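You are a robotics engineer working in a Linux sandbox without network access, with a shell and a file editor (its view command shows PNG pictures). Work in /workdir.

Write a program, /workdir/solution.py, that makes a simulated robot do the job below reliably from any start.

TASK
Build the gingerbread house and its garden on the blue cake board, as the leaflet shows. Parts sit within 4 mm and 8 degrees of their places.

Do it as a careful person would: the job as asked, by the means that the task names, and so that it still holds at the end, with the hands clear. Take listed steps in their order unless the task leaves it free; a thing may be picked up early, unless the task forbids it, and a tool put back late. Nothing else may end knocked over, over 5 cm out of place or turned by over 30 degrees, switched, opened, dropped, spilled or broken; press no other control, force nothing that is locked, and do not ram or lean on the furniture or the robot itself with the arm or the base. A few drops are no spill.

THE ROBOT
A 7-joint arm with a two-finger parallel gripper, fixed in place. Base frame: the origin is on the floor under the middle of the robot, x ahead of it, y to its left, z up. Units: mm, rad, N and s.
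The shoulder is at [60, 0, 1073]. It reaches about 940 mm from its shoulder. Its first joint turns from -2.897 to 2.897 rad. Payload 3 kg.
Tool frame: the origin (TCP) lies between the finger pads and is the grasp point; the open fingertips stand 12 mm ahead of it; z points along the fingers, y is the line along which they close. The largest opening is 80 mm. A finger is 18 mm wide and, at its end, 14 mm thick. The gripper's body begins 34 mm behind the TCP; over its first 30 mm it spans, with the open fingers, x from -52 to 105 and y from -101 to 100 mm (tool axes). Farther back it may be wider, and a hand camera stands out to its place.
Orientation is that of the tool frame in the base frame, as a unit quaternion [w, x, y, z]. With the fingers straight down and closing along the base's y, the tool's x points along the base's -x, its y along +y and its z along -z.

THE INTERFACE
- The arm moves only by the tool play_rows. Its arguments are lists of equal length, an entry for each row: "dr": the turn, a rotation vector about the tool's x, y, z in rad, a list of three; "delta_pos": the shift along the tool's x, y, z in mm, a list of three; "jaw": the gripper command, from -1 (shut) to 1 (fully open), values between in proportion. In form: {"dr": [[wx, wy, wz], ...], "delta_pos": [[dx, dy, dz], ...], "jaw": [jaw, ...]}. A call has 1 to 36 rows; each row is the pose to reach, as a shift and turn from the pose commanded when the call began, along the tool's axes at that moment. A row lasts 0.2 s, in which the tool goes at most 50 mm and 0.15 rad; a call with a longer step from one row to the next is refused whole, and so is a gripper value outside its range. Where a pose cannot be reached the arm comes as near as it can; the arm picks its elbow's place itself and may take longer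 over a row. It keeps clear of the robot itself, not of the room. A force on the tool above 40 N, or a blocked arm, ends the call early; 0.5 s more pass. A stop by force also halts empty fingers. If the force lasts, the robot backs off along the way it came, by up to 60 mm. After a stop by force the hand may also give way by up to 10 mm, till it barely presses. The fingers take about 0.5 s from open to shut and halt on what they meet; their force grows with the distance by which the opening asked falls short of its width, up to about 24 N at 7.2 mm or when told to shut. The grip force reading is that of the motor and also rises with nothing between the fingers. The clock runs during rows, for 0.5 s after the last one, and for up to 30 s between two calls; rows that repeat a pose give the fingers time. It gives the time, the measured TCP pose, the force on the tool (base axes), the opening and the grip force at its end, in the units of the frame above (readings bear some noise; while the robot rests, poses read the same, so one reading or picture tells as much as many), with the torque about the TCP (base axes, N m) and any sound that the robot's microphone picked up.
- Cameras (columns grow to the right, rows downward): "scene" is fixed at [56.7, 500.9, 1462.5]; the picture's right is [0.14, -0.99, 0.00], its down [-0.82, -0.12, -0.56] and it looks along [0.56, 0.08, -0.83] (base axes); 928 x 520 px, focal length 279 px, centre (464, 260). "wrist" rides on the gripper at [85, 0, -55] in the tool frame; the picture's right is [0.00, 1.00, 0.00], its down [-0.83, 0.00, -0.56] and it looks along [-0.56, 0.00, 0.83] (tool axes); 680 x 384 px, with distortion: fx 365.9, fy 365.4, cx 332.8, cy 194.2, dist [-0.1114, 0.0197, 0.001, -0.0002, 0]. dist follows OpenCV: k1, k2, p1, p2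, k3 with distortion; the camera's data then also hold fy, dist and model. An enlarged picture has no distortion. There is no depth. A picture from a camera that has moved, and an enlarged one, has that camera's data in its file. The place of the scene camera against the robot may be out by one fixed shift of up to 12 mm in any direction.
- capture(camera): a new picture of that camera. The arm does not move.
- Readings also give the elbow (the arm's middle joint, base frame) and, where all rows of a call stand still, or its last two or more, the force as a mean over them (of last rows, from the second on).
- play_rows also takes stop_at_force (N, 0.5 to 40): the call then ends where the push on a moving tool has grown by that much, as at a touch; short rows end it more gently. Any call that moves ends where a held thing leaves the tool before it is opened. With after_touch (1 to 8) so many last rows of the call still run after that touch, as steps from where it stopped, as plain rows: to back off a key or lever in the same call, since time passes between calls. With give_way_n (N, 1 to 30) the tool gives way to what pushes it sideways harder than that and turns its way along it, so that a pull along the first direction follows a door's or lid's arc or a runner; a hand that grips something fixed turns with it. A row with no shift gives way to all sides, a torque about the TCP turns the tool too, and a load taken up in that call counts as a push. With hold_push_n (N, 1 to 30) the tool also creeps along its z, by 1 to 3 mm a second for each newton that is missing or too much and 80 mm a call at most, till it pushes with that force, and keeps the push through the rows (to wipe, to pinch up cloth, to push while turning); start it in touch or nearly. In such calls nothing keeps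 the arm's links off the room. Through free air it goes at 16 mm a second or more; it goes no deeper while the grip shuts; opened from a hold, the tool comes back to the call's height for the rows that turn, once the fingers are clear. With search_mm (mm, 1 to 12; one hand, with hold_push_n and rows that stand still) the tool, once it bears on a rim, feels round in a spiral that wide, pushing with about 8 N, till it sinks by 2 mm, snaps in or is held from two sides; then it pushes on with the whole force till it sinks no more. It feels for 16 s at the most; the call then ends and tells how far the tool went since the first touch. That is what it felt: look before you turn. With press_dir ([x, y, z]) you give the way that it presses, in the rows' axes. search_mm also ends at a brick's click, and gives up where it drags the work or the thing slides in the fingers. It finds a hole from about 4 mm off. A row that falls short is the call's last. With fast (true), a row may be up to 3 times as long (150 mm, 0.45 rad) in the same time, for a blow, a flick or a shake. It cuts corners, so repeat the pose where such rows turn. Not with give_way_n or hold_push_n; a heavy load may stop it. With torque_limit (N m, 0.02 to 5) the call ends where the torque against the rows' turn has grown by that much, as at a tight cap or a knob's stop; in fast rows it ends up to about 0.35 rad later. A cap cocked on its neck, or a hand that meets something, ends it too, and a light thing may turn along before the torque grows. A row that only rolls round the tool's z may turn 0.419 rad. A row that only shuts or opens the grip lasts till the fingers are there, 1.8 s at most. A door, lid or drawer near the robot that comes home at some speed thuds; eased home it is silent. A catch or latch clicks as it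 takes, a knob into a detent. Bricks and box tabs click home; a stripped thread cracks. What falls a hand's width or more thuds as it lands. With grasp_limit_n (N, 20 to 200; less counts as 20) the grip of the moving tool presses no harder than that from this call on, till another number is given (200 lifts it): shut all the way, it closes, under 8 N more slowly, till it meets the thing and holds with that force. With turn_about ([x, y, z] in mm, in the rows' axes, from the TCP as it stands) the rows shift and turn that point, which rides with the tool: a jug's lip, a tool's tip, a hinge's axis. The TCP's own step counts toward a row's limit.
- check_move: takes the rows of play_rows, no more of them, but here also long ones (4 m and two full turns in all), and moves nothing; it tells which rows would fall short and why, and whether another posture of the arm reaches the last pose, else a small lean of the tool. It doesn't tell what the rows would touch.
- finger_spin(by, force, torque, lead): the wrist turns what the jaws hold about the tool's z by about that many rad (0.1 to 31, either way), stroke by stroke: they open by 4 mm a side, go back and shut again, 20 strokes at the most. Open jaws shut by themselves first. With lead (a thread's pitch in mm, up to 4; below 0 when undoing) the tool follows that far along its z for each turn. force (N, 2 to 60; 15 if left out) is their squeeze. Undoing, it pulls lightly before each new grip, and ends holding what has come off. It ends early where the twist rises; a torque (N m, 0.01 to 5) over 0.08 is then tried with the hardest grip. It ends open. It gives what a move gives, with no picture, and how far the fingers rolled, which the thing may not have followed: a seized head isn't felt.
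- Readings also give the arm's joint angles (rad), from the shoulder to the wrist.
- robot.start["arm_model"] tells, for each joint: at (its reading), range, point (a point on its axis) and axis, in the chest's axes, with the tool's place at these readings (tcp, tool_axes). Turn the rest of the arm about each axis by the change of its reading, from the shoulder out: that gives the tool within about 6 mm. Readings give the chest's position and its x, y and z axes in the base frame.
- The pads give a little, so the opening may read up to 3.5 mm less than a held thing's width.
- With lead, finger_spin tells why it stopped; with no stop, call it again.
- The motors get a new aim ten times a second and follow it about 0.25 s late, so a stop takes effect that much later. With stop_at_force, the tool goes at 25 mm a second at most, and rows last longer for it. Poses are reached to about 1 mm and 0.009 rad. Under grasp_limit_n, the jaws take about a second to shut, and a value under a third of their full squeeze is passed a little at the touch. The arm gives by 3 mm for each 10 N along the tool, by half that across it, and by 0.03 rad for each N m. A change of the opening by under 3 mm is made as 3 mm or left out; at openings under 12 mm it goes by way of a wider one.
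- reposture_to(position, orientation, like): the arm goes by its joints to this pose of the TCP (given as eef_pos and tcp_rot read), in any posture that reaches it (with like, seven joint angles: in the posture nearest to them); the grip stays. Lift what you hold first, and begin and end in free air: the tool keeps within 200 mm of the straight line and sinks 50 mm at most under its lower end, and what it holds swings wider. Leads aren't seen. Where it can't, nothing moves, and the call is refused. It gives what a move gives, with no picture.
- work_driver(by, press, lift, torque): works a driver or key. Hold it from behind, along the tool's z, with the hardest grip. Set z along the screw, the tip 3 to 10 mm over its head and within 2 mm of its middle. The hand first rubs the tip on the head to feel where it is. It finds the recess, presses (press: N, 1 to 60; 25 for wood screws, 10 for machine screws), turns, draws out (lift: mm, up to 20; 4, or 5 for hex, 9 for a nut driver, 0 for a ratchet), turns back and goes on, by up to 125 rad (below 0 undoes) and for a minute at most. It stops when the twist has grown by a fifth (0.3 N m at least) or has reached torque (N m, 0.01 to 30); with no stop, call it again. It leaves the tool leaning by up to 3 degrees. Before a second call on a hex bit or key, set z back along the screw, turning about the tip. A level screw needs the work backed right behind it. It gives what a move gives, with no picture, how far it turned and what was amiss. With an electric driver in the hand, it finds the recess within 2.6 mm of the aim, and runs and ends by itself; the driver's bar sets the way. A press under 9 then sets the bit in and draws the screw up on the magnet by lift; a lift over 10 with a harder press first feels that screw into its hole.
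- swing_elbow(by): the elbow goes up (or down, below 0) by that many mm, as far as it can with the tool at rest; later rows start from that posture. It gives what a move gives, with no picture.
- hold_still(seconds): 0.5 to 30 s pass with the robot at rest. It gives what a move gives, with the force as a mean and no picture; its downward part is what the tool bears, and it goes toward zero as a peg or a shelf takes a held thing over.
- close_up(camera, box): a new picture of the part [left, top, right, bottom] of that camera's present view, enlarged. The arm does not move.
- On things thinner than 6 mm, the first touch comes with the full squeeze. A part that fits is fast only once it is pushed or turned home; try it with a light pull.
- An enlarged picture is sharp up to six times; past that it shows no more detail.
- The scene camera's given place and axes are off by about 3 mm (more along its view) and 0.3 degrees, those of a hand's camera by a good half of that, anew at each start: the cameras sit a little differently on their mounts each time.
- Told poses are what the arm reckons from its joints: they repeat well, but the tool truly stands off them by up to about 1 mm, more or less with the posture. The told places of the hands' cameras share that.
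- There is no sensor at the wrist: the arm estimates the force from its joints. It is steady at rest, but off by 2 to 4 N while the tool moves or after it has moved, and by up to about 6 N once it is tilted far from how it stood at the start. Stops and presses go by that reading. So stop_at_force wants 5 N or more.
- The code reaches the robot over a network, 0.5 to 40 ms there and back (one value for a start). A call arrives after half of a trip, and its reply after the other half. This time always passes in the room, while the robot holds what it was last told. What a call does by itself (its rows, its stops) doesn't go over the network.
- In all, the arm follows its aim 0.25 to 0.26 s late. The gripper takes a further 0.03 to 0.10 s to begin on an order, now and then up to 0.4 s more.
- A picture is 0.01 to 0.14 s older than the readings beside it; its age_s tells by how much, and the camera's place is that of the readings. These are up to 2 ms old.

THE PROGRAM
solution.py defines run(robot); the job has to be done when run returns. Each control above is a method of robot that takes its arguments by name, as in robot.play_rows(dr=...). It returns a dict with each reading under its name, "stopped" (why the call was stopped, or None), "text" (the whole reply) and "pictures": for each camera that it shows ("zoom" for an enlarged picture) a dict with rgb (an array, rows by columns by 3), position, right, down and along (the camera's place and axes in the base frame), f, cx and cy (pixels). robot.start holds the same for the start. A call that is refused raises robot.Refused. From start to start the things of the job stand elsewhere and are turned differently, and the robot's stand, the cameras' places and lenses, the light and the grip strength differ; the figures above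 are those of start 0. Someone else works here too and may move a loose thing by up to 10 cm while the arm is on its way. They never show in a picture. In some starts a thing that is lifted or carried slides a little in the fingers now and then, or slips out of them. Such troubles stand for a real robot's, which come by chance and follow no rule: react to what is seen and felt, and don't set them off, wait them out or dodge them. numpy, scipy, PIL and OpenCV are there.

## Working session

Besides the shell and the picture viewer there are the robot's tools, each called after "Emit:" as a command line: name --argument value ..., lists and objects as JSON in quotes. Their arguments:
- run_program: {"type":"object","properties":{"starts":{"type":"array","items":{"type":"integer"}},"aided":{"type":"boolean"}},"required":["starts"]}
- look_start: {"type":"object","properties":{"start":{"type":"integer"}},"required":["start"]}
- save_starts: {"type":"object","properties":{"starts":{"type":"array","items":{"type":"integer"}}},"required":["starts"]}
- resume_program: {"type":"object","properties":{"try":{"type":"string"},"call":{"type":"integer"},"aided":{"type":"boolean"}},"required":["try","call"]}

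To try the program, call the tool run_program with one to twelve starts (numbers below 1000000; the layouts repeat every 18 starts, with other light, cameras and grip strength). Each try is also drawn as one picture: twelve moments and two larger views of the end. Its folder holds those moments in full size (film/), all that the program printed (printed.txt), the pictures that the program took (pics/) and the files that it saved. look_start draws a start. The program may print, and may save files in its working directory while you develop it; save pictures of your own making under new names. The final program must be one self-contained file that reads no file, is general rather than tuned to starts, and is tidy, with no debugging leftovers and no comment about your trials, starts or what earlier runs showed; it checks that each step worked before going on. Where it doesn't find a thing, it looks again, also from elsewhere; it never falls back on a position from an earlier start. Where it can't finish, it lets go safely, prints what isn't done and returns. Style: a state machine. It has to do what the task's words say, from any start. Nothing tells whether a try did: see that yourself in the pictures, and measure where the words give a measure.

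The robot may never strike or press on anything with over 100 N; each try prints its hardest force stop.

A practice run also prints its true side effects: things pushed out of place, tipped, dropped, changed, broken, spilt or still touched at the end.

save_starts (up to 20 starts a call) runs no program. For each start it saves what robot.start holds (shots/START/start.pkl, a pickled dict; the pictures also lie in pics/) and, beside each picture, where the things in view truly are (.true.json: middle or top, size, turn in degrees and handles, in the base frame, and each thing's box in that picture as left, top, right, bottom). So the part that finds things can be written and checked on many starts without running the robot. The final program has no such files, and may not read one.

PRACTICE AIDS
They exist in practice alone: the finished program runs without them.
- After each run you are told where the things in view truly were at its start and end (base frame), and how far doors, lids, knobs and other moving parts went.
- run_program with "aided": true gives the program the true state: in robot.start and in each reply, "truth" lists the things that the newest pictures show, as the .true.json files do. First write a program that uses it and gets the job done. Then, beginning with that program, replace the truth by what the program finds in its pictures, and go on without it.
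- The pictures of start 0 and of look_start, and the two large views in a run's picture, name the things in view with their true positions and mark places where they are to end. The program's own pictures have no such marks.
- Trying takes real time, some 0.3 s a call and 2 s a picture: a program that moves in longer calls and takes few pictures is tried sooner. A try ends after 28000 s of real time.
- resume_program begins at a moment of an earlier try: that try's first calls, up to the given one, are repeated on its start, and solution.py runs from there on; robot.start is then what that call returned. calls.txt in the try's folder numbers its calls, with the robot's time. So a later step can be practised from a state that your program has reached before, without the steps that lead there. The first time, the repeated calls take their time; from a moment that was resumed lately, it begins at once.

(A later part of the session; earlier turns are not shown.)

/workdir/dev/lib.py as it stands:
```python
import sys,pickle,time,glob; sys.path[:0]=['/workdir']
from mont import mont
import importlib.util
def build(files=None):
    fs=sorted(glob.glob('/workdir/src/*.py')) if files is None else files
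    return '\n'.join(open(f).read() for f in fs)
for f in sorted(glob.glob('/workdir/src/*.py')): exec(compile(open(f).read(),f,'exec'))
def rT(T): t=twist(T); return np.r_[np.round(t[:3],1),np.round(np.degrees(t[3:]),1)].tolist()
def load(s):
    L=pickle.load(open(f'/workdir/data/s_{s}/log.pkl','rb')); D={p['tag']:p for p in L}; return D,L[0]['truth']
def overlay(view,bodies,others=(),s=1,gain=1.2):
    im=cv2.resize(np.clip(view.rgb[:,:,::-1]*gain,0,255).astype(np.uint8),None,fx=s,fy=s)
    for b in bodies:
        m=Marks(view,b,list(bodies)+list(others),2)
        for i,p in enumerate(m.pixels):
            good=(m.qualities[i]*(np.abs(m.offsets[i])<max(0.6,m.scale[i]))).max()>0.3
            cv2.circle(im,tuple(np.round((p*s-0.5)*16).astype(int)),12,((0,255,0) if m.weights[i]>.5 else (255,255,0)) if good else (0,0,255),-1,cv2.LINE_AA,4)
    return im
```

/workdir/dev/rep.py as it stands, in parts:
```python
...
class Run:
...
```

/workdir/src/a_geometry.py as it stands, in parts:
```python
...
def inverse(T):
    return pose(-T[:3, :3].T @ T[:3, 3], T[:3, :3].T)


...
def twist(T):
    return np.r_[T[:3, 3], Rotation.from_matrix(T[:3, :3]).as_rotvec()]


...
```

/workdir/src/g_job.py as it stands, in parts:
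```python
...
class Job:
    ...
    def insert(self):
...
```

```bash
cd /workdir/dev; cat > /tmp/t1.py <<'E'
import sys,copy; sys.path.insert(0,'/workdir/dev')
from rep import *
r=Run('017_start3'); A=[]
ids=sorted(r.V)[4:]
M=np.array([twist(inverse(r.V[ids[5]][2])@r.V[ids[5]][5]@inverse(r.V[i][5])@r.V[i][2]) for i in ids[6:]])*[1,1,1,1000,1000,1000]
M-=np.median(M,0)
print(np.round(M.std(0),2),np.round(np.abs(M).max(0),2)); 
for i,m in zip(ids[6:],M):
    if np.abs(m[:3]).max()>0.4 or np.abs(m[3:]).max()>3: print(i,np.round(m,1),r.C[i-1][2],len(r.C[i-1][3].get('jaw',[])))
print(open(r.files[231][:-3]+'json').read()[:400])
E
python3 /tmp/t1.py | head -30
```

```text
[0.23 0.19 0.2  0.88 1.01 0.88] [0.63 0.52 0.62 1.92 2.34 2.8 ]
50 [-0.1 -0.2  0.6 -1.2  0.3  0.2] play_rows 14
51 [-0.1 -0.2  0.6 -1.2  0.3  0.2] close_up 0
101 [ 0.4  0.4 -0.   1.4 -2.3 -0.9] play_rows 13
108 [ 0.6  0.2 -0.  -0.4 -1.  -0.4] swing_elbow 0
109 [ 0.6  0.3 -0.1 -0.3 -0.9 -0.3] close_up 0
165 [ 0.4 -0.1  0.  -1.2 -0.1 -0.1] close_up 0
196 [-0.1 -0.1 -0.4  0.2 -0.6 -0.4] swing_elbow 0
217 [ 0.5  0.4  0.2 -0.3 -1.1 -0.5] play_rows 20
218 [ 0.5  0.4  0.2 -0.3 -1.  -0.6] close_up 0
220 [ 0.4  0.2  0.3  0.5 -1.  -0.3] play_rows 3
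221 [ 0.4  0.3  0.3  0.4 -0.9 -0.3] close_up 0
305 [-0.2  0.1 -0.4  0.5 -1.  -0.4] play_rows 19
306 [-0.2  0.1 -0.4  0.5 -1.  -0.4] close_up 0
308 [ 0.3 -0.  -0.4  1.9 -1.8 -0.4] play_rows 3
320 [ 0.   0.2  0.5  0.3 -0.  -0. ] play_rows 17
379 [-0.5 -0.1 -0.2 -0.1 -0.1 -0.2] play_rows 25
380 [-0.5 -0.1 -0.2 -0.  -0.2 -0.4] close_up 0
433 [ 0.3  0.2 -0.4  1.5 -0.3  0.2] play_rows 5
483 [-0.1 -0.5 -0.3  0.2 -0.9  0.7] play_rows 2
{"position": [480.3, 400.9, 971.8], "right": [-0.6986, -0.7155, -0.0002], "down": [-0.7141, 0.6973, -0.0623], "along": [0.0446, -0.0433, -0.9981], "f": 320.4, "cx": 331.2, "cy": 195.6, "age_s": 0.1}
```

```bash
cd /workdir; ls; wc -l src/*.py; ls dev; ls runs
```

```text
data
dev
m.png
m0.png
m1.png
m2.png
mont.py
pics
runs
shots
solution.py
src
src_bak1
src_bak2
start0
  280 src/a_geometry.py
  169 src/b_shapes.py
  357 src/c_vision.py
  173 src/d_arm.py
  229 src/e_plan.py
   70 src/f_table.py
  236 src/g_job.py
 1514 total
bundle.py
err.py
err2.py
ex1.py
ex2.py
ex3.py
ex4.py
ex5.py
ex6.py
ex7.py
ex8.py
exlib.py
hand.py
lib.py
mk.py
models.py
rect.py
rep.py
shapefit.py
show.py
showtag.py
sum.sh
tonesdef.py
tr.sh
wrap.py
002_start15
003_start4
004_start4
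005_start3
006_start5
007_start4
008_start4
009_start0
009_start1
009_start2
009_start3
009_start4
009_start5
009_start6
009_start7
009_start8
010_start10
010_start11
010_start12
010_start13
010_start14
010_start15
010_start16
010_start17
010_start9
011_start3
012_start3
013_start3
014_start3
015_start1
015_start2
015_start3
016_start3
017_start1
017_start2
017_start3
018_start3
019_start3
```

```bash
cd /workdir; cat src/a_geometry.py src/b_shapes.py
```

```text
"""Builds the gingerbread house and its garden on the cake board, in the leaflet's order.

Every thing is known by its shape, and found by fitting that shape to the pictures of
the hand's camera. Lengths are in mm and angles in rad; a pose is a 4 x 4 matrix.
"""
import functools
import heapq
import itertools
from dataclasses import dataclass

import cv2
import numpy as np
from scipy.spatial.distance import cdist
from scipy.spatial.transform import Rotation

# ---------------------------------------------------------------------------- geometry

X, Y, Z = np.eye(3)
rad = np.radians


def pose(position=(0, 0, 0), turn=(0, 0, 0)):
    """The pose with this position and this rotation vector or matrix."""
    T = np.eye(4)
    turn = np.asarray(turn, float)
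    T[:3, :3] = turn if turn.ndim == 2 else Rotation.from_rotvec(turn).as_matrix()
    T[:3, 3] = position
    return T


def turned(axis, angle):
    return pose(turn=np.multiply(axis, angle))


def inverse(T):
    return pose(-T[:3, :3].T @ T[:3, 3], T[:3, :3].T)


def apply(T, points):
    return np.asarray(points, float) @ T[:3, :3].T + T[:3, 3]


def shifted(T, shift):
    """The pose T moved along the base's axes."""
    return pose(shift) @ T


def twist(T):
    return np.r_[T[:3, 3], Rotation.from_matrix(T[:3, :3]).as_rotvec()]


def gap(A, B):
    """The distance and the angle between two poses."""
    step = twist(inverse(A) @ B)
    return np.linalg.norm(step[:3]), np.linalg.norm(step[3:])


def between(A, B, share):
    step = twist(inverse(A) @ B) * share
    return A @ pose(step[:3], step[3:])


def heading(vector):
    return np.arctan2(vector[1], vector[0])


def wrapped(angle):
    return (angle + np.pi) % (2 * np.pi) - np.pi


def unit(vectors):
    return vectors / np.maximum(np.linalg.norm(vectors, axis=-1, keepdims=True), 1e-9)


class Solid:
    """A convex solid of one material, spanned by two rings with equally many corners."""

    def __init__(self, first, second, material):
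        first, second = np.asarray(first, float), np.asarray(second, float)
        self.material = material
        self.corners = np.vstack([first, second])
        first_next, second_next = np.roll(first, -1, 0), np.roll(second, -1, 0)
        normals = unit(np.vstack([np.cross(second_next - first, second - first_next),
                                  np.cross(first, first_next).sum(0),
                                  np.cross(second, second_next).sum(0)]))
        anchors = np.vstack([first, first[0], second[0]])
        normals *= np.sign(((anchors - self.corners.mean(0)) * normals).sum(1))[:, None]
        self.planes = np.c_[normals, (normals * anchors).sum(1)]
        sides, caps = normals[:-2], np.repeat(normals[-2:, None], len(first), 1)
        # An edge is its two ends and the normals of the two faces that meet in it.
        self.edges = np.vstack([np.stack([first, first_next, sides, caps[0]], 1),
                                np.stack([second, second_next, sides, caps[1]], 1),
                                np.stack([first, second, sides, np.roll(sides, 1, 0)], 1)])


def slab(outline, y0, y1, material):
    """A convex outline in x and z, drawn out along y."""
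    return Solid([(x, y0, z) for x, z in outline], [(x, y1, z) for x, z in outline], material)


def block(x0, x1, y0, y1, z0, z1, material):
    return slab([(x0, z0), (x1, z0), (x1, z1), (x0, z1)], y0, y1, material)


def mirrored(outline):
    return [(-x, z) for x, z in outline]


def symmetric(half):
    """The whole outline of a right half that is given from the bottom up."""
    return list(half) + [(-x, z) for x, z in half[::-1] if x]


def lathed(profile, material, sides=16):
    """A convex body of revolution from its (radius, z) profile."""
    angles = np.arange(sides) * 2 * np.pi / sides
    rings = [np.c_[r * np.cos(angles), r * np.sin(angles), np.full(sides, z)] for r, z in profile]
    return [Solid(a, b, material) for a, b in zip(rings, rings[1:])]


def bead(start, end, height, chamfer):
    """The cross-section of a rail: upright sides under a chamfered top."""
    inset, drop = chamfer
    return [(start, 0), (end, 0), (end, height - drop), (end - inset, height),
            (start + inset, height), (start, height - drop)]


def rail(x0, x1, y0, y1, height, chamfer, material):
    """A straight rail that runs along the longer side of its footprint."""
    if y1 - y0 > x1 - x0:
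        return slab(bead(x0, x1, height, chamfer), y0, y1, material)
    section = bead(y0, y1, height, chamfer)
    return Solid([(x0, y, z) for y, z in section], [(x1, y, z) for y, z in section], material)


def socket(x, y, half_x, half_y, width, height, chamfer, material):
    """Four rails round a rectangular opening."""
    return ([rail(x - half_x, x + half_x, y0, y0 + width, height, chamfer, material)
             for y0 in (y - half_y - width, y + half_y)]
            + [rail(x0, x0 + width, y - half_y - width, y + half_y + width, height, chamfer, material)
               for x0 in (x - half_x - width, x + half_x)])


def collar(x, y, inner, outer, height, chamfer, material, sides=16):
    """A rail bent into a ring."""
    section = bead(inner, outer, height, chamfer)
    cuts = [[(x + r * np.cos(a), y + r * np.sin(a), z) for r, z in section]
            for a in np.linspace(0, 2 * np.pi, sides + 1)]
    return [Solid(a, b, material) for a, b in zip(cuts, cuts[1:])]


def piping(strokes, half_thickness):
    """Icing lines on both faces of a flat part: the ends and the face's normal of each piece."""
    return [[(a[0], side * half_thickness, a[1]), (b[0], side * half_thickness, b[1]), side * Y]
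            for side in (-1, 1) for stroke in strokes for a, b in zip(stroke, stroke[1:])]


def arc(x, z, radius, start, end, pieces):
    return [(x + radius * np.cos(a), z + radius * np.sin(a)) for a in np.linspace(start, end, pieces + 1)]


def window(x, z, half_x, half_z):
    return ([[(x - half_x, z + k * half_z), (x + half_x, z + k * half_z)] for k in (-1, 0, 1)]
            + [[(x + k * half_x, z - half_z), (x + k * half_x, z + half_z)] for k in (-1, 0, 1)])


def along_pieces(pieces, spacing):
    """Points at about equal spacing on straight pieces: the piece and the share of its length."""
    lengths = np.linalg.norm(pieces[:, 1] - pieces[:, 0], axis=1)
    marks = np.arange(spacing / 2, lengths.sum(), spacing)
    ends = np.cumsum(lengths)
    piece = np.searchsorted(ends, marks)
    margin = np.minimum(0.5, 0.8 / lengths[piece])
    return piece, np.clip(1 - (ends[piece] - marks) / lengths[piece], margin, 1 - margin)


class Shape:
    """A union of convex solids, with the icing lines that are drawn on it."""

    def __init__(self, solids, lines=()):
        self.planes = np.tile([0.0, 0.0, 0.0, 1e6], (len(solids), max(len(s.planes) for s in solids), 1))
        for planes, solid in zip(self.planes, solids):
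            planes[:len(solid.planes)] = solid.planes
        self.centres = np.array([(s.corners.min(0) + s.corners.max(0)) / 2 for s in solids])
        self.radii = np.array([np.linalg.norm(s.corners - c, axis=1).max() for s, c in zip(solids, self.centres)])
        self.materials = np.array([s.material for s in solids])
        self.edges = np.vstack([s.edges for s in solids])
        self.lines = np.array(lines, float).reshape(-1, 3, 3)
        self.corners = np.vstack([s.corners for s in solids])
        self.centre = (self.corners.min(0) + self.corners.max(0)) / 2
        self.radius = np.linalg.norm(self.corners - self.centre, axis=1).max()

    def wires(self):
        """Points all along the edges."""
        piece, share = along_pieces(self.edges, 3.0)
        starts, ends = self.edges[piece, 0], self.edges[piece, 1]
        points = np.vstack([self.corners, starts + share[:, None] * (ends - starts)])
        return points[np.unique(np.round(points / 1.5), axis=0, return_index=True)[1]]

    def distance(self, points, limit):
        """How near the points come to the solids, up to the limit; below 0 is inside."""
        points = points[np.linalg.norm(points - self.centre, axis=1) < self.radius + limit]
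        point, solid = np.nonzero(cdist(points, self.centres) < self.radii + limit)
        outside = np.einsum('ijk,ik->ij', self.planes[solid, :, :3], points[point]) - self.planes[solid, :, 3]
        return outside.max(1).min(initial=limit)

    def meet(self, origin, rays):
        """Where unit rays from one origin enter the solids: ray, distance, material, normal."""
        offsets = self.centres - origin
        ray, solid = np.nonzero((offsets ** 2).sum(1) - (rays @ offsets.T) ** 2 < self.radii ** 2)
        room = (self.planes[..., 3] - self.planes[..., :3] @ origin)[solid]
        rate = np.einsum('ijk,ik->ij', self.planes[solid, :, :3], rays[ray]) + 1e-12
        reach = room / rate
        entries = np.where(rate < 0, reach, -np.inf)
        face = entries.argmax(1)
        entry = entries[np.arange(len(face)), face]
        hit = (entry > 0) & (entry < np.where(rate > 0, reach, np.inf).min(1))
        return ray[hit], entry[hit], self.materials[solid[hit]], self.planes[solid[hit], face[hit], :3]


NOWHERE = pose((0, 0, -5000))


class Body:
    """A shape at a pose. A body that stands on a carrier goes along when that is moved."""

    def __init__(self, shape, T=NOWHERE, carrier=None):
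        self.shape = shape
        self.put(T, carrier)

    def put(self, T, carrier):
        self.carrier = carrier
        self.T = T

    @property
    def T(self):
        return self.carrier.T @ self.local if self.carrier else self.local

    @T.setter
    def T(self, T):
        self.local = inverse(self.carrier.T) @ T if self.carrier else T

    @property
    def centre(self):
        return apply(self.T, self.shape.centre)

    @property
    def found(self):
        return bool(self.T[2, 3] > 0)


def clearance(body, others, limit):
    """The narrowest gap between a body and the others, up to the limit."""
    least, centre, back = limit, body.centre, inverse(body.T)
    for other in others:
        if np.linalg.norm(other.centre - centre) < body.shape.radius + other.shape.radius + limit:
            T = back @ other.T
            least = min(least, body.shape.distance(apply(T, other.shape.wires), limit),
                        other.shape.distance(apply(inverse(T), body.shape.corners), limit))
    return least


def cast(bodies, origin, rays):
    """What each unit ray meets first: distance, index of the body, material and normal."""
    depth, owner = np.full(len(rays), np.inf), np.full(len(rays), -1)
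    material, normal = np.full(len(rays), -1), np.zeros((len(rays), 3))
    for index, body in enumerate(bodies):
        offset = body.centre - origin
        near = np.flatnonzero(offset @ offset - (rays @ offset) ** 2 < body.shape.radius ** 2)
        if not len(near):
            continue
        R = body.T[:3, :3]
        ray, entry, stuff, facing = body.shape.meet(apply(inverse(body.T), origin), rays[near] @ R)
        order = np.argsort(-entry)
        order = order[entry[order] < depth[near[ray[order]]]]
        ray = near[ray[order]]
        depth[ray], owner[ray], material[ray], normal[ray] = entry[order], index, stuff[order], facing[order] @ R.T
    return depth, owner, material, normal


# ------------------------------------------------------------------------------ the kit
# A part's origin is the middle of its foot; x runs along it and y through it.

(WHITE, BLUE, GINGER, WOOD, DARK_GREEN, PALE_GREEN, PINK, CHOCOLATE, RED, YELLOW, PURPLE, ORANGE,
 CLOTH, CREAM, BLACK, STEEL) = range(16)

TABLE_TOP = 740.0
BOARD_TOP = TABLE_TOP + 14
RACK_TOP = TABLE_TOP + 10
TRAY_FLOOR = TABLE_TOP + 4
EAVE, RIDGE = (66.5, 53.1), (0, 105)    # the ends of a gable's slope

# Places on the board; x runs along the house's front and y to its back.
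HOUSE_Y, DOOR_Y = 40.5, -21.2
TREES = [(-107.5, -24.9), (107.5, -24.9)]
GUMDROPS = [(-46.2, -52.1), (0, -56.1), (46.2, -52.1)]
FENCES = [(-78.4, -92.25), (78.4, -92.25)]
STICKS = [(-24.1, -92.2), (24.1, -92.2)]


def board_shape():
    chamfer, solids = (2, 2), [block(-145, 145, -115, 115, -14, 0, BLUE)]
    solids += socket(0, HOUSE_Y, 55.6, 45.6, 6, 12.5, chamfer, WHITE)
    solids += socket(0, HOUSE_Y, 41.9, 31.9, 6, 12.5, chamfer, WHITE)
    solids += socket(0, DOOR_Y, 15.8, 4.0, 6, 9.4, chamfer, WHITE)
    for x, y in TREES:
        solids += [rail(x - 9.3, x + 9.3, y0, y0 + 6, 10.5, chamfer, WHITE) for y0 in (y - 32.7, y + 26.7)]
        solids += [rail(x0, x0 + 6, y0, y0 + 21.9, 10.5, chamfer, WHITE)
                   for x0 in (x - 9.35, x + 3.35) for y0 in (y - 26.6, y + 4.7)]
    for x, y in FENCES:
        solids += socket(x, y, 30.8, 3.85, 6, 9.4, chamfer, WHITE)
    for x, y in STICKS:
        solids += collar(x, y, 6.5, 11.4, 15.3, (1.5, 2), WHITE)
    for x, y in GUMDROPS:
        solids += collar(x, y, 11.1, 14.8, 6.8, (1.25, 1.5), WHITE)
    return Shape(solids)


def gable_shape():
    hook = [(66.7, 43.9), (76.8, 56.5), (71.7, 60), EAVE]
    outlines = [symmetric([(54.75, 0), (54.75, 41)]), symmetric([(54.75, 41), hook[0], EAVE, RIDGE]),
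                hook, mirrored(hook)]
    strokes = [[(-52.75, 58.3), (0, 99.85), (52.75, 58.3)], arc(0, 74.8, 9, 0, 2 * np.pi, 12),
               *window(-35, 35.7, 8, 10), *window(35, 35.7, 8, 10)]
    return Shape([slab(outline, -3.5, 3.5, GINGER) for outline in outlines], piping(strokes, 3.85))


def wall_shape():
    return Shape([block(-37, 37, -3.5, 3.5, 0, 58, GINGER)], piping(window(0, 31.5, 13, 10), 3.7))


def door_shape():
    outline = [(-14.7, 0), (14.7, 0)] + arc(0, 32.15, 14.7, 0, np.pi, 8)
    strokes = [arc(0, 31.8, 11.1, 0, np.pi, 6), [(0, 10), (0, 35)]]
    return Shape([slab(outline, -3.5, 3.5, CHOCOLATE)], piping(strokes, 3.5))


def roof_shape():
    """A roof panel, lying flat; its x points to the eave."""
    solids = [block(-41.35, 41.35, -60, 60, 0, 6.1, GINGER), block(-4.2, 20.8, -13.6, 13.6, 6.1, 24.8, GINGER),
              block(-6.2, 23, -15.15, 15.15, 24.8, 25.9, WHITE)]
    rows = [[(x + 7 * abs(np.sin(np.pi * k / 4)), 4 * k - 56, 6.95) for k in range(29)]
            for x in np.arange(-33.9, 30, 15)]
    return Shape(solids, [(a, b, Z) for row in rows for a, b in zip(row, row[1:])])


def chimney_shape():
    leg = [(0, 15), (20.8, 0), (20.8, 16.3), (13.75, 21.6), (0, 21.6)]
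    solids = [slab(outline, -12.8, 12.8, RED)
              for outline in (leg, mirrored(leg), symmetric([(13.75, 21.6), (13.75, 43)]))]
    return Shape(solids + [block(-15, 15, -13.9, 13.9, 43, 45.3, WHITE)],
                 piping([[(-11, z), (11, z)] for z in (27, 34)], 13))


def tree_shape(whole, halves, material):
    """A slotted tree, from the outlines of its whole tiers and of the right halves of its slit ones."""
    outlines = [symmetric(half) for half in whole] + halves + [mirrored(half) for half in halves]
    strokes = [[(side * 7.2, z), (side * x, z - 3)] for side in (-1, 1)
               for x, z in ((22, 16.6), (18, 33.5), (14, 53))]
    return Shape([slab(outline, -3, 3, material) for outline in outlines], piping(strokes, 2.8))


def dark_tree_shape():
    return tree_shape([[(26, 0), (26, 10.8), (16.75, 28.3)], [(21.7, 28.3), (19, 34.1)]],
                      [[(3.7, 34.1), (19, 34.1), (12, 48.5), (3.7, 48.5)],
                       [(3.7, 48.5), (16.75, 48.5), (9.35, 70), (3.7, 70)]], DARK_GREEN)


def pale_tree_shape():
    return tree_shape([[(18.4, 36), (12, 48.5)], [(16.75, 48.5), (9.35, 70), (2.2, 78)]],
                      [[(3.7, 0), (26, 0), (26, 10.8), (16.75, 28.3), (3.7, 28.3)],
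                       [(3.7, 28.3), (21.7, 28.3), (18.4, 36), (3.7, 36)]], PALE_GREEN)


def gumdrop_shape(material):
    return Shape(lathed([(9.85, 0), (9.85, 8.5), (9.65, 13.3), (7.2, 18.8)], material))


def fence_shape():
    half = 29.85 / 4
    pickets = half * np.array([-3, -1, 1, 3])
    solids = [slab([(x - half, 0), (x + half, 0), (x + half, 30.4), (x, 34.8), (x - half, 30.4)], -3.5, 3.5, PINK)
              for x in pickets]
    return Shape(solids, piping([[(-27, 20.5), (27, 20.5)]] + [[(x, 9), (x, 29)] for x in pickets], 4))


def stick_shape():
    return Shape(lathed([(6, 0), (6, 56)], WHITE))


# The rack's slots, from the door's: for each kind of part their half length, half width and places.
RACK_SLOTS = {
    'gable': (57, 5.1, [(-68, 212), (-108, 265)]),
    'wall': (39.1, 5.1, [(-32, 159), (-144, 159)]),
    'door': (17, 5.1, [(0, 0)]),
    'dark tree': (27.9, 4.7, [(-78, 53), (-168, 53)]),
    'pale tree': (27.9, 4.7, [(-78, 106), (-168, 106)]),
    'fence': (32, 5.1, [(-78, 0), (-168, 0)]),
    'candy stick': (7.1, 7.1, [(0, 53), (0, 106)]),
}


def rack_shape():
    solids = [block(-212.65, 36.55, -24.85, 294.4, -10, 0, WOOD)]
    for half_x, half_y, places in RACK_SLOTS.values():
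        for x, y in places:
            solids += (collar(x, y, half_x, 12.1, 12.1, (1.5, 2), WOOD, 12) if half_x == half_y
                       else socket(x, y, half_x, half_y, 5, 10.6, (1.5, 2), WOOD))
    return Shape(solids)


def tray_shape():
    rim = [(0, 0), (2, 0), (8, 9.5), (6.5, 12), (3, 12), (0, 4)]
    mitres = [[(x * (105.5 + out), y * (149.5 + out), z) for out, z in rim]
              for x, y in ((1, 1), (-1, 1), (-1, -1), (1, -1), (1, 1))]
    return Shape([block(-106, 106, -150, 150, 0, 4, CREAM)]
                 + [Solid(a, b, STEEL) for a, b in zip(mitres, mitres[1:])])


def leaflet_shape():
    """The sheet leans back from its foot; the blue plan is printed in its lower right corner."""
    lean = turned(X, -rad(29))

    def sheet(x0, x1, z0, z1, y, material):
        faces = [apply(lean, [(x0, at, z0), (x1, at, z0), (x1, at, z1), (x0, at, z1)]) for at in (y, 3)]
        return Solid(*faces, material)
    return Shape([sheet(-211, 211, 0, 303, 0, WHITE), sheet(107, 195, 11, 80, -0.1, BLUE)])


@functools.cache
def hand_shape(opening):
    """The gripper with its camera and the wrist, in the tool frame."""
    def ring(half_x, y0, y1, z):
        return [(-half_x, y0, z), (half_x, y0, z), (half_x, y1, z), (-half_x, y1, z)]

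    solids = [Solid(ring(19, -101, 101, -34), ring(26, -101, 101, -70), STEEL),
              block(-31, 31, -101, 101, -110, -70, STEEL), block(-52, -28, -26, 26, -82, -46, STEEL),
              block(-46, 46, -88, 46, -152, -100, STEEL), block(-62, 62, -62, 62, -290, -152, STEEL),
              slab([(95, -50), (111, -69), (91, -84), (77, -64)], -13, 13, BLACK),
              slab([(30, -88), (80, -66), (88, -80), (30, -102)], -6, 6, BLACK)]
    for side in (-1, 1):
        y = side * (opening / 2 + np.array([0, 10, 14.5, 6, 15, 26]))
        solids += [Solid(ring(9, y[0], y[1], 12), ring(9, y[0], y[1], -6), BLACK),
                   Solid(ring(9, y[1], y[2], 12), ring(9, y[1], y[2], -6), STEEL),
                   Solid(ring(9, y[3], y[2], -6), ring(10.5, y[4], y[5], -24), STEEL),
                   Solid(ring(10.5, y[4], y[5], -24), ring(10.5, y[4], y[5], -34), STEEL)]
    return Shape(solids)
```

```bash
cd /workdir; cat src/c_vision.py
```

```text
# ------------------------------------------------------------------------------ vision

# The tone of each material in white light.
TONES = np.float32([
    (4.80, 0.00, 0.00), (4.55, -0.42, -0.04), (4.05, 1.00, -0.02), (4.30, 0.56, -0.06),
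    (3.75, -0.06, -0.45), (4.15, 0.37, -0.51), (4.40, 0.39, 0.23), (3.60, 0.48, 0.02),
    (3.85, 1.16, 0.42), (4.40, 1.48, -0.61), (4.25, -0.20, 0.65), (4.30, 1.58, -0.18),
    (4.60, 0.02, -0.14), (4.85, 0.17, -0.03), (3.65, 0.00, 0.00), (4.65, -0.02, 0.00)])
TO_TONES = np.float32([[1 / 3, 1, 0.5], [1 / 3, 0, -1], [1 / 3, -1, 0.5]])
TONE_WEIGHTS = np.float32([
    np.linalg.inv(np.diag([0.55, 0.1, 0.04]) ** 2 + np.outer(hue, hue) * 0.17 ** 2 + np.eye(3) * (hue @ hue) * 0.04 ** 2)
    for hue in TONES * [0, 1, 1]])
TABLE = Body(Shape([block(-600, 1500, -600, 1500, -10, 0, CLOTH)]), pose((0, 0, TABLE_TOP)))
CHANCE = np.random.default_rng(0)


def tones(rgb):
    """Log brightness and two log colour ratios; shade changes only the first."""
    return np.log(np.asarray(rgb, np.float32) + 6) @ TO_TONES


def likeness(seen, material, slack=1.7):
    """How well tones agree with the colour of a material, from 0 to 1."""
    off = seen - TONES[material]
    return np.exp(-0.5 * ((off[..., None, :] @ TONE_WEIGHTS[material])[..., 0, :] * off).sum(-1) / slack ** 2)


class View:
    """A picture without distortion, the pose of the camera, and the hand as it stood."""

    def __init__(self, picture, hand, correction=np.eye(4), gains=(1, 1, 1)):
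        axes = Rotation.from_matrix(np.c_[picture['right'], picture['down'], picture['along']])
        self.told = pose(picture['position'], axes.as_matrix())
        self.hand = hand
        self.focal = picture['f']
        self.middle = np.array([picture['cx'], picture['cy']])
        self.rgb = picture['rgb']
        self.size = np.array(self.rgb.shape[1::-1])
        self.adjust(correction, gains)

    def adjust(self, correction, gains):
        self.T = self.told @ correction
        self.smooth = cv2.GaussianBlur(self.rgb.astype(np.float32), (0, 0), 0.7) * np.float32(gains)

    @property
    def origin(self):
        return self.T[:3, 3]

    def project(self, points):
        """The pixels of points of the base frame, and their depths."""
        local = (points - self.origin) @ self.T[:3, :3]
        depth = np.maximum(local[..., 2], 1e-3)
        return self.middle + self.focal * local[..., :2] / depth[..., None], depth

    def rays(self, pixels):
        flat = (pixels - self.middle) / self.focal
        return unit(np.c_[flat, np.ones(len(flat))]) @ self.T[:3, :3].T

    def on_level(self, pixels, height):
        """The points at this height that the pixels show."""
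        rays = self.rays(pixels)
        return self.origin + rays * ((height - self.origin[2]) / np.minimum(rays[:, 2], -1e-3))[:, None]

    def holds(self, pixels, margin=0):
        return ((pixels > margin) & (pixels < self.size - margin)).all(-1)

    def sample(self, pixels):
        grid = np.float32(pixels - 0.5)
        return cv2.remap(self.smooth, grid[..., 0], grid[..., 1], cv2.INTER_LINEAR, borderMode=cv2.BORDER_REPLICATE)

    def compare(self, bodies, step):
        """A grid of pixels, the tones seen there, and the material and the distance that should be there."""
        grid = np.mgrid[step // 2:self.size[1]:step, step // 2:self.size[0]:step][::-1].transpose(1, 2, 0) + 0.5
        depth, _, material, _ = cast([self.hand, *bodies], self.origin, self.rays(grid.reshape(-1, 2)))
        without_icing = cv2.erode(self.smooth, np.ones((3, 3)))[step // 2::step, step // 2::step]
        return grid, tones(without_icing), material.reshape(grid.shape[:2]), depth.reshape(grid.shape[:2])


class Marks:
    """The points of a body's edges and icing lines that a view should show, each with the
    places across it at which the picture does show such an edge or line."""

    CHOICES = 5

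    def __init__(self, view, body, others, reach, count=700):
        self.view, self.body = view, body
        shape, bodies = body.shape, [body, view.hand] + [other for other in others if other is not body]
        eye = apply(inverse(body.T), view.origin)
        facing = np.einsum('ijk,ik->ij', shape.edges[:, 2:], unit(eye - shape.edges[:, 0]))
        sharp = (shape.edges[:, 2] * shape.edges[:, 3]).sum(1) < 0.6
        grounded = (shape.edges[:, :2, 2] == 0).all(1)
        edges = np.flatnonzero((facing.max(1) > 0) & ((facing.min(1) <= 0) | sharp | grounded))
        lines = np.flatnonzero((shape.lines[:, 2] * unit(eye - shape.lines[:, 0])).sum(1) > 0.3)
        self.source = np.r_[edges, len(shape.edges) + lines]
        pieces = np.vstack([shape.edges[edges, :2], shape.lines[lines, :2]])
        total = np.linalg.norm(pieces[:, 1] - pieces[:, 0], axis=1).sum()
        piece, share = along_pieces(pieces, max(0.7, total / (2.5 * count)))
        course = pieces[piece, 1] - pieces[piece, 0]
        points = pieces[piece, 0] + share[:, None] * course
        pixels, depth = view.project(apply(body.T, points))
        tangents = view.project(apply(body.T, points + 0.1 * unit(course)))[0] - pixels
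        scale = depth / view.focal
        kept = np.flatnonzero(view.holds(pixels, 5) & (np.linalg.norm(tangents, axis=1) * scale > 0.015))
        normals = unit(tangents[kept]) @ np.array([[0, 1], [-1, 0]])
        aside = normals * (0.35 / scale[kept])[:, None]
        spots = np.vstack([pixels[kept], pixels[kept] - aside, pixels[kept] + aside])
        met, owner, material, normal = (a.reshape(3, len(kept), *a.shape[1:])
                                        for a in cast(bodies, view.origin, view.rays(spots)))
        distance = np.linalg.norm(points[kept] - eye, axis=1)
        is_line = piece[kept] >= len(edges)
        differ = material[1] != material[2]
        folded = ((normal[1] * normal[2]).sum(1) < 0.6) | (np.abs(np.minimum(met[1], 1e4) - np.minimum(met[2], 1e4)) > 6)
        own = (owner[1:] == 0).any(0) & (met[1:].max(0) > distance - 3)
        shown = (met[0] > distance - 0.4) & np.where(is_line, (owner == 0).all(0), own & (differ | folded))
        kept, normals = kept[shown], normals[shown]
        self.source, self.share = self.source[piece[kept]], share[kept]
        self.points, self.pixels, self.normals, self.scale = points[kept], pixels[kept], normals, scale[kept]
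        self.is_line, self.sides = is_line[shown], material[1:, shown]
        self.own_side = (owner[1:] == 0)[:, shown]
        self.weights = np.where(self.is_line | differ[shown], 1.0, 0.25)
        # The marks of one edge share its error, so a long edge tells little more than a short one.
        self.shares = 1 / (1 + np.bincount(self.source)[self.source] / 15) if len(kept) else np.zeros(0)
        self.outward = (self.own_side[0] * 1.0 - self.own_side[1]) * ~self.is_line
        self.offsets, self.qualities = self._candidates(reach)

    def __len__(self):
        return len(self.points)

    def _candidates(self, reach):
        """For each point, the best offsets along its normal in mm, and their qualities."""
        if not len(self):
            return np.zeros((2, 0, self.CHOICES))
        stride = np.maximum(0.8, 0.12 / self.scale)
        half = int(np.clip(reach / np.median(stride * self.scale), 4, 90))
        steps = np.arange(-half - 12, half + 13)
        pixels = self.pixels[:, None] + self.normals[:, None] * (stride[:, None] * steps)[..., None]
        tangents = self.normals[:, None, ::-1] * [1.5, -1.5]
        colours = sum(self.view.sample(pixels + k * tangents) for k in (-1, 0, 1)) / 3
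        profile = tones(colours)
        rows, inner = np.arange(len(self))[:, None], np.arange(11, len(steps) - 11)[None]

        def at(shift, values=profile):
            return values[rows, inner + shift]

        before, after = (at(-2) + at(-3) + at(-4)) / 3, (at(2) + at(3) + at(4)) / 3
        weigh = np.float32([0.5, 1, 1])
        step = (after - before) * weigh
        height = np.linalg.norm(step, axis=-1)
        first, second = self.sides[0][:, None], self.sides[1][:, None]
        expected = (TONES[second] - TONES[first]) * weigh
        extent = np.linalg.norm(expected, axis=-1)
        known = (first != second) & (self.sides.min(0) >= 0)[:, None]
        agreement = np.clip((unit(step) * unit(expected)).sum(-1), 0, 1) ** 2
        as_expected = known * agreement * np.clip(height / np.maximum(0.5 * extent, 0.08), 0, 1)
        inside = np.where(self.own_side[0][:, None], likeness(before, first), 0) \
            + np.where(self.own_side[1][:, None], likeness(after, second), 0)
        inside = np.sqrt(inside / np.maximum(self.own_side.sum(0), 1)[:, None])
        outside = np.where(self.own_side[0][:, None], likeness(after, first), likeness(before, second))
        anyhow = np.where(first == second, np.clip(height / 0.08, 0, 1) * np.sqrt(outside),
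                          np.clip(height / 0.25, 0, 1) * (1 - 0.8 * outside) * np.where(known, 0.5, 0.9))
        quality = inside * np.maximum(as_expected, anyhow)
        slope = np.linalg.norm(at(1, colours) + at(2, colours) - at(-1, colours) - at(-2, colours), axis=-1)

        width = np.clip(np.round(1.7 / (stride * self.scale)), 2, 11).astype(int)[:, None]
        core = (at(0) + at(width // 3) + at(-(width // 3)) + at(width // 2) + at(-(width // 2)))[..., 0] / 5
        flanks = at(width), at(-width)
        ridge = core - np.maximum(flanks[0][..., 0], flanks[1][..., 0])
        icing = np.clip(ridge / np.where(first == PINK, 0.08, 0.3), 0, 1) \
            * np.sqrt(np.maximum(likeness(flanks[0], first), likeness(flanks[1], first)))
        quality = np.where(self.is_line[:, None], icing, quality)
        slope = np.where(self.is_line[:, None], core - (flanks[0] + flanks[1])[..., 0] / 2, slope)

        left, middle, right = slope[:, :-2], slope[:, 1:-1], slope[:, 2:]
        peaks = (middle >= left) & (middle > right) & self.view.holds(pixels[:, 12:-12], 3)
        quality = quality[:, 1:-1] * peaks
        places = steps[12:-12] + np.clip(0.5 * (right - left) / np.maximum(2 * middle - left - right, 1e-6), -1, 1)
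        best = np.argsort(-quality, axis=1)[:, :self.CHOICES]
        return places[rows, best] * (stride * self.scale)[:, None], quality[rows, best]

    def rates(self, pivot):
        """How far each point moves across its edge for a small twist of the body about the pivot."""
        points = apply(self.body.T, self.points)
        local = apply(inverse(self.view.T), points)
        across = np.c_[self.normals, -(self.normals * local[:, :2]).sum(1) / local[:, 2]]
        across = across @ self.view.T[:3, :3].T @ pivot[:3, :3]
        return np.c_[across, np.cross(apply(inverse(pivot), points), across)]


class Evidence:
    """The marks of several bodies and views, to be explained by one small change."""

    def __init__(self, marks):
        self.offsets = np.vstack([m.offsets for m in marks])
        self.weights = np.concatenate([m.weights for m in marks])
        self.qualities = np.vstack([m.qualities for m in marks]) * self.weights[:, None]
        self.shares = np.concatenate([m.shares for m in marks])
        self.blur = 0.6 * np.concatenate([m.scale for m in marks])

    def agreement(self, moves, tolerance):
        """How well each candidate of each mark agrees with these moves of the marks."""
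        misses = (self.offsets - moves[..., None]) / np.hypot(tolerance, self.blur)[:, None]
        return self.qualities * np.exp(-0.5 * misses ** 2)

    def explain(self, rates, spread, spent, reach):
        """The change that explains the marks best, given its usual spread and how much of it is spent."""
        change = np.zeros(len(spread))
        if reach > 2.5:
            stride = np.minimum(spread, 0.5 * reach / np.sqrt((rates ** 2).mean(0) + 1e-12))
            tries = CHANCE.normal(size=(500, len(spread))) * stride * np.linspace(0, 1, 500)[:, None] ** 0.3
            gains = [self.agreement(rates @ attempt, reach / 7).max(1).sum() for attempt in tries]
            change = tries[np.argmax(gains - 0.5 * (((tries + spent) / spread) ** 2).sum(1))]
        rows = np.arange(len(rates))
        for tolerance in np.geomspace(max(reach / 5, 0.5), max(reach / 15, 0.3), 7):
            agreement = self.agreement(rates @ change, tolerance)
            best = agreement.argmax(1)
            weighted = rates.T * agreement[rows, best] * self.shares / (2 * (tolerance ** 2 + self.blur ** 2))
            change = np.linalg.solve(weighted @ rates + np.diag(spread ** -2.0),
                                     weighted @ self.offsets[rows, best] - spent / spread ** 2)
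        return change

    def support(self, moves):
        """The share of the marks that the pictures bear out."""
        return np.minimum(self.agreement(moves, 0.6).max(1) / 0.5, self.weights).sum() / (self.weights.sum() + 5)


def fit(body, views, others, spread, reach, riders=(), frame=None):
    """Moves a body to where the views show it and its riders, and tells how well they bear it out.

    spread is the usual error of its pose as a twist in the frame, by default its own;
    reach is how far its edges may be off."""
    # The seventh unknown is how much fatter than its shape the body looks.
    spread = np.r_[np.maximum(spread, 1e-6), 0.3]
    frame = body.T if frame is None else frame
    anchor, spent = inverse(body.T) @ frame, np.zeros(7)
    while True:
        marks = [Marks(view, shown, [*others, body, *riders], reach, 700 if shown is body else 100)
                 for view in views for shown in (body, *riders)]
        if sum(map(len, marks)) < 8:
            return 0.0
        pivot, evidence = body.T @ anchor, Evidence(marks)
        rates = np.vstack([np.c_[m.rates(pivot), m.outward] for m in marks])
        change = evidence.explain(rates, spread, spent, reach)
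        body.T = pivot @ pose(change[:3], change[3:6]) @ inverse(anchor)
        spent[:6] = twist(inverse(frame) @ body.T @ anchor)
        if reach <= 2.5:
            return evidence.support(rates @ change)
        reach = max(reach / 2.5, 2)


def calibrate(board, views, others):
    """Fits the board and the camera's seat on the hand together; returns the camera's correction."""
    spread = np.r_[5, 5, 0.02, [3] * 3, [0.006] * 3, np.tile([0.4] * 3 + [0.001] * 3, len(views))]
    spent = np.zeros(len(spread))
    for reach in (8, 5, 3, 2, 2):
        marks = [Marks(view, board, others, reach, 500) for view in views]
        blocks = []
        for index, m in enumerate(marks):
            own = np.zeros((len(m), len(views), 6))
            own[:, index] = -m.rates(m.view.T)
            blocks.append(np.c_[m.rates(board.T)[:, [0, 1, 5]], own[:, index], own.reshape(len(m), 6 * len(views))])
        change = Evidence(marks).explain(np.vstack(blocks), spread, spent, reach)
        spent += change
        board.T = board.T @ pose((*change[:2], 0), Z * change[2])
        correction = pose(spent[3:6], spent[6:9])
        for view, wobble in zip(views, spent[9:].reshape(-1, 6)):
            view.T = view.told @ correction @ pose(wobble[:3], wobble[3:])
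    return correction


def white_balance(board, views):
    """The gains of red, green and blue that give the board its usual tone."""
    seen = np.vstack([seen[material == BLUE] for _, seen, material, _ in (view.compare([board], 6) for view in views)])
    return np.exp((TONES[BLUE] - np.median(seen, 0)) @ np.linalg.inv(TO_TONES))


def probes(bodies, count=400):
    """Points all over a group of bodies, in the first one's frame, with the way they face and their material."""
    back = inverse(bodies[0].T)
    group = [Body(body.shape, back @ body.T) for body in bodies]
    corners = np.vstack([apply(body.T, body.shape.corners) for body in group])
    found = []
    for way in unit(np.array([way for way in itertools.product((-1, 0, 1), repeat=3) if any(way)], float)):
        origin = corners.mean(0) + 2000 * way
        rays = unit(CHANCE.uniform(corners.min(0), corners.max(0), (500, 3)) - origin)
        depth, _, material, normal = cast(group, origin, rays)
        hit = material >= 0
        found.append(np.c_[origin + rays[hit] * depth[hit, None], unit(normal[hit] + way), material[hit]])
    found = np.vstack(found)
    materials = found[:, 6].astype(int)
    share = np.bincount(materials)[materials] ** -0.6
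    chosen = CHANCE.choice(len(found), count, False, share / share.sum())
    return found[chosen, :3], found[chosen, 3:6], materials[chosen]


def spun(vectors, angles):
    cos, sin = np.cos(angles), np.sin(angles)
    x, y, z = np.moveaxis(vectors, -1, 0)
    return np.stack([cos * x - sin * y, sin * x + cos * y, z], -1)


def search(bodies, rests, views, known, middle, within, turn=np.pi, wanted=4):
    """The poses in which a group of bodies best explains colours that the known bodies do not.

    rests are the poses in which it may stand or lie at the origin. From one of them it is
    turned by up to turn, and shifted to within a distance of the middle."""
    points, ways, materials = probes(bodies)
    kinds, kind = np.unique(materials, return_inverse=True)
    points = np.array([apply(rest, points) for rest in rests])
    ways = np.array([ways @ rest[:3, :3].T for rest in rests])
    step, seeds, maps, tries = 2, 500, [], []
    for view in views:
        grid, seen, material, depth = view.compare(known, step)
        explained = np.maximum(likeness(seen, material) * (material >= 0), 0.25)
        ground = view.on_level(grid.reshape(-1, 2), RACK_TOP).reshape(seen.shape)
        near = np.linalg.norm((ground - middle)[..., :2], axis=-1) < within
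        gains = np.array([np.minimum(likeness(seen, k, 1.3) - explained, near) for k in kinds])
        maps.append((gains, depth))
        # Each first try lays one probe on a pixel of its colour.
        for index in np.flatnonzero((gains > 0.3).any((1, 2)) & ((kinds != WHITE) | (len(kinds) == 1))):
            rest, angles = CHANCE.integers(len(rests), size=seeds), CHANCE.uniform(-turn, turn, seeds)
            offsets = spun(points[rest, CHANCE.choice(np.flatnonzero(kind == index), seeds)], angles)
            spots = view.on_level(CHANCE.choice(grid[gains[index] > 0.3], seeds), offsets[:, 2])
            tries.append(np.c_[(spots - offsets)[:, :2], angles, rest])
    if not tries:
        return []

    def scores(some):
        rest, angles = some[:, 3].astype(int), some[:, 2:3]
        spots, facing = spun(points[rest], angles) + some[:, None, :3] * [1, 1, 0], spun(ways[rest], angles)
        total = 0
        for view, (gains, depth) in zip(views, maps):
            pixels, distance = view.project(spots)[0], np.linalg.norm(view.origin - spots, axis=-1)
            column, row = np.moveaxis(np.clip(pixels, 0, view.size - 2).astype(int) // step, -1, 0)
            shown = view.holds(pixels, 2) & (distance < depth[row, column] + 8)
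            frontal = np.maximum((facing * (view.origin - spots)).sum(-1) / distance, 0) ** 2
            total = total + (shown * frontal * gains[kind, row, column]).mean(1)
        return total

    radius, leaders = bodies[0].shape.radius, []
    score, tries = np.concatenate([scores(some) for some in tries]), np.vstack(tries)
    for index in np.argsort(-score):
        x, y, angle, rest = (tries[leaders] - tries[index]).T
        if ((np.hypot(x, y) > radius / 2) | (np.abs(wrapped(angle)) > 0.6) | (rest != 0)).all():
            leaders.append(index)
        if len(leaders) == 3 * wanted:
            break
    tries = tries[leaders]
    for stride in np.geomspace(0.25, 0.015, 10):
        steps = CHANCE.normal(size=(len(tries), 24, 4)) * [radius, radius, 1.5, 0] * stride
        steps[:, 0] = 0
        near = tries[:, None] + steps
        score = scores(near.reshape(-1, 4)).reshape(len(tries), -1)
        tries, score = near[np.arange(len(tries)), score.argmax(1)], score.max(1)
    merits = 1 - 0.5 * (score.max() - score) / max(score.max(), 0.02)
    return [(merit, pose((x, y, 0), Z * angle) @ rests[int(rest)])
            for merit, (x, y, angle, rest) in sorted(zip(merits, tries), key=lambda pair: -pair[0])[:wanted]]
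```

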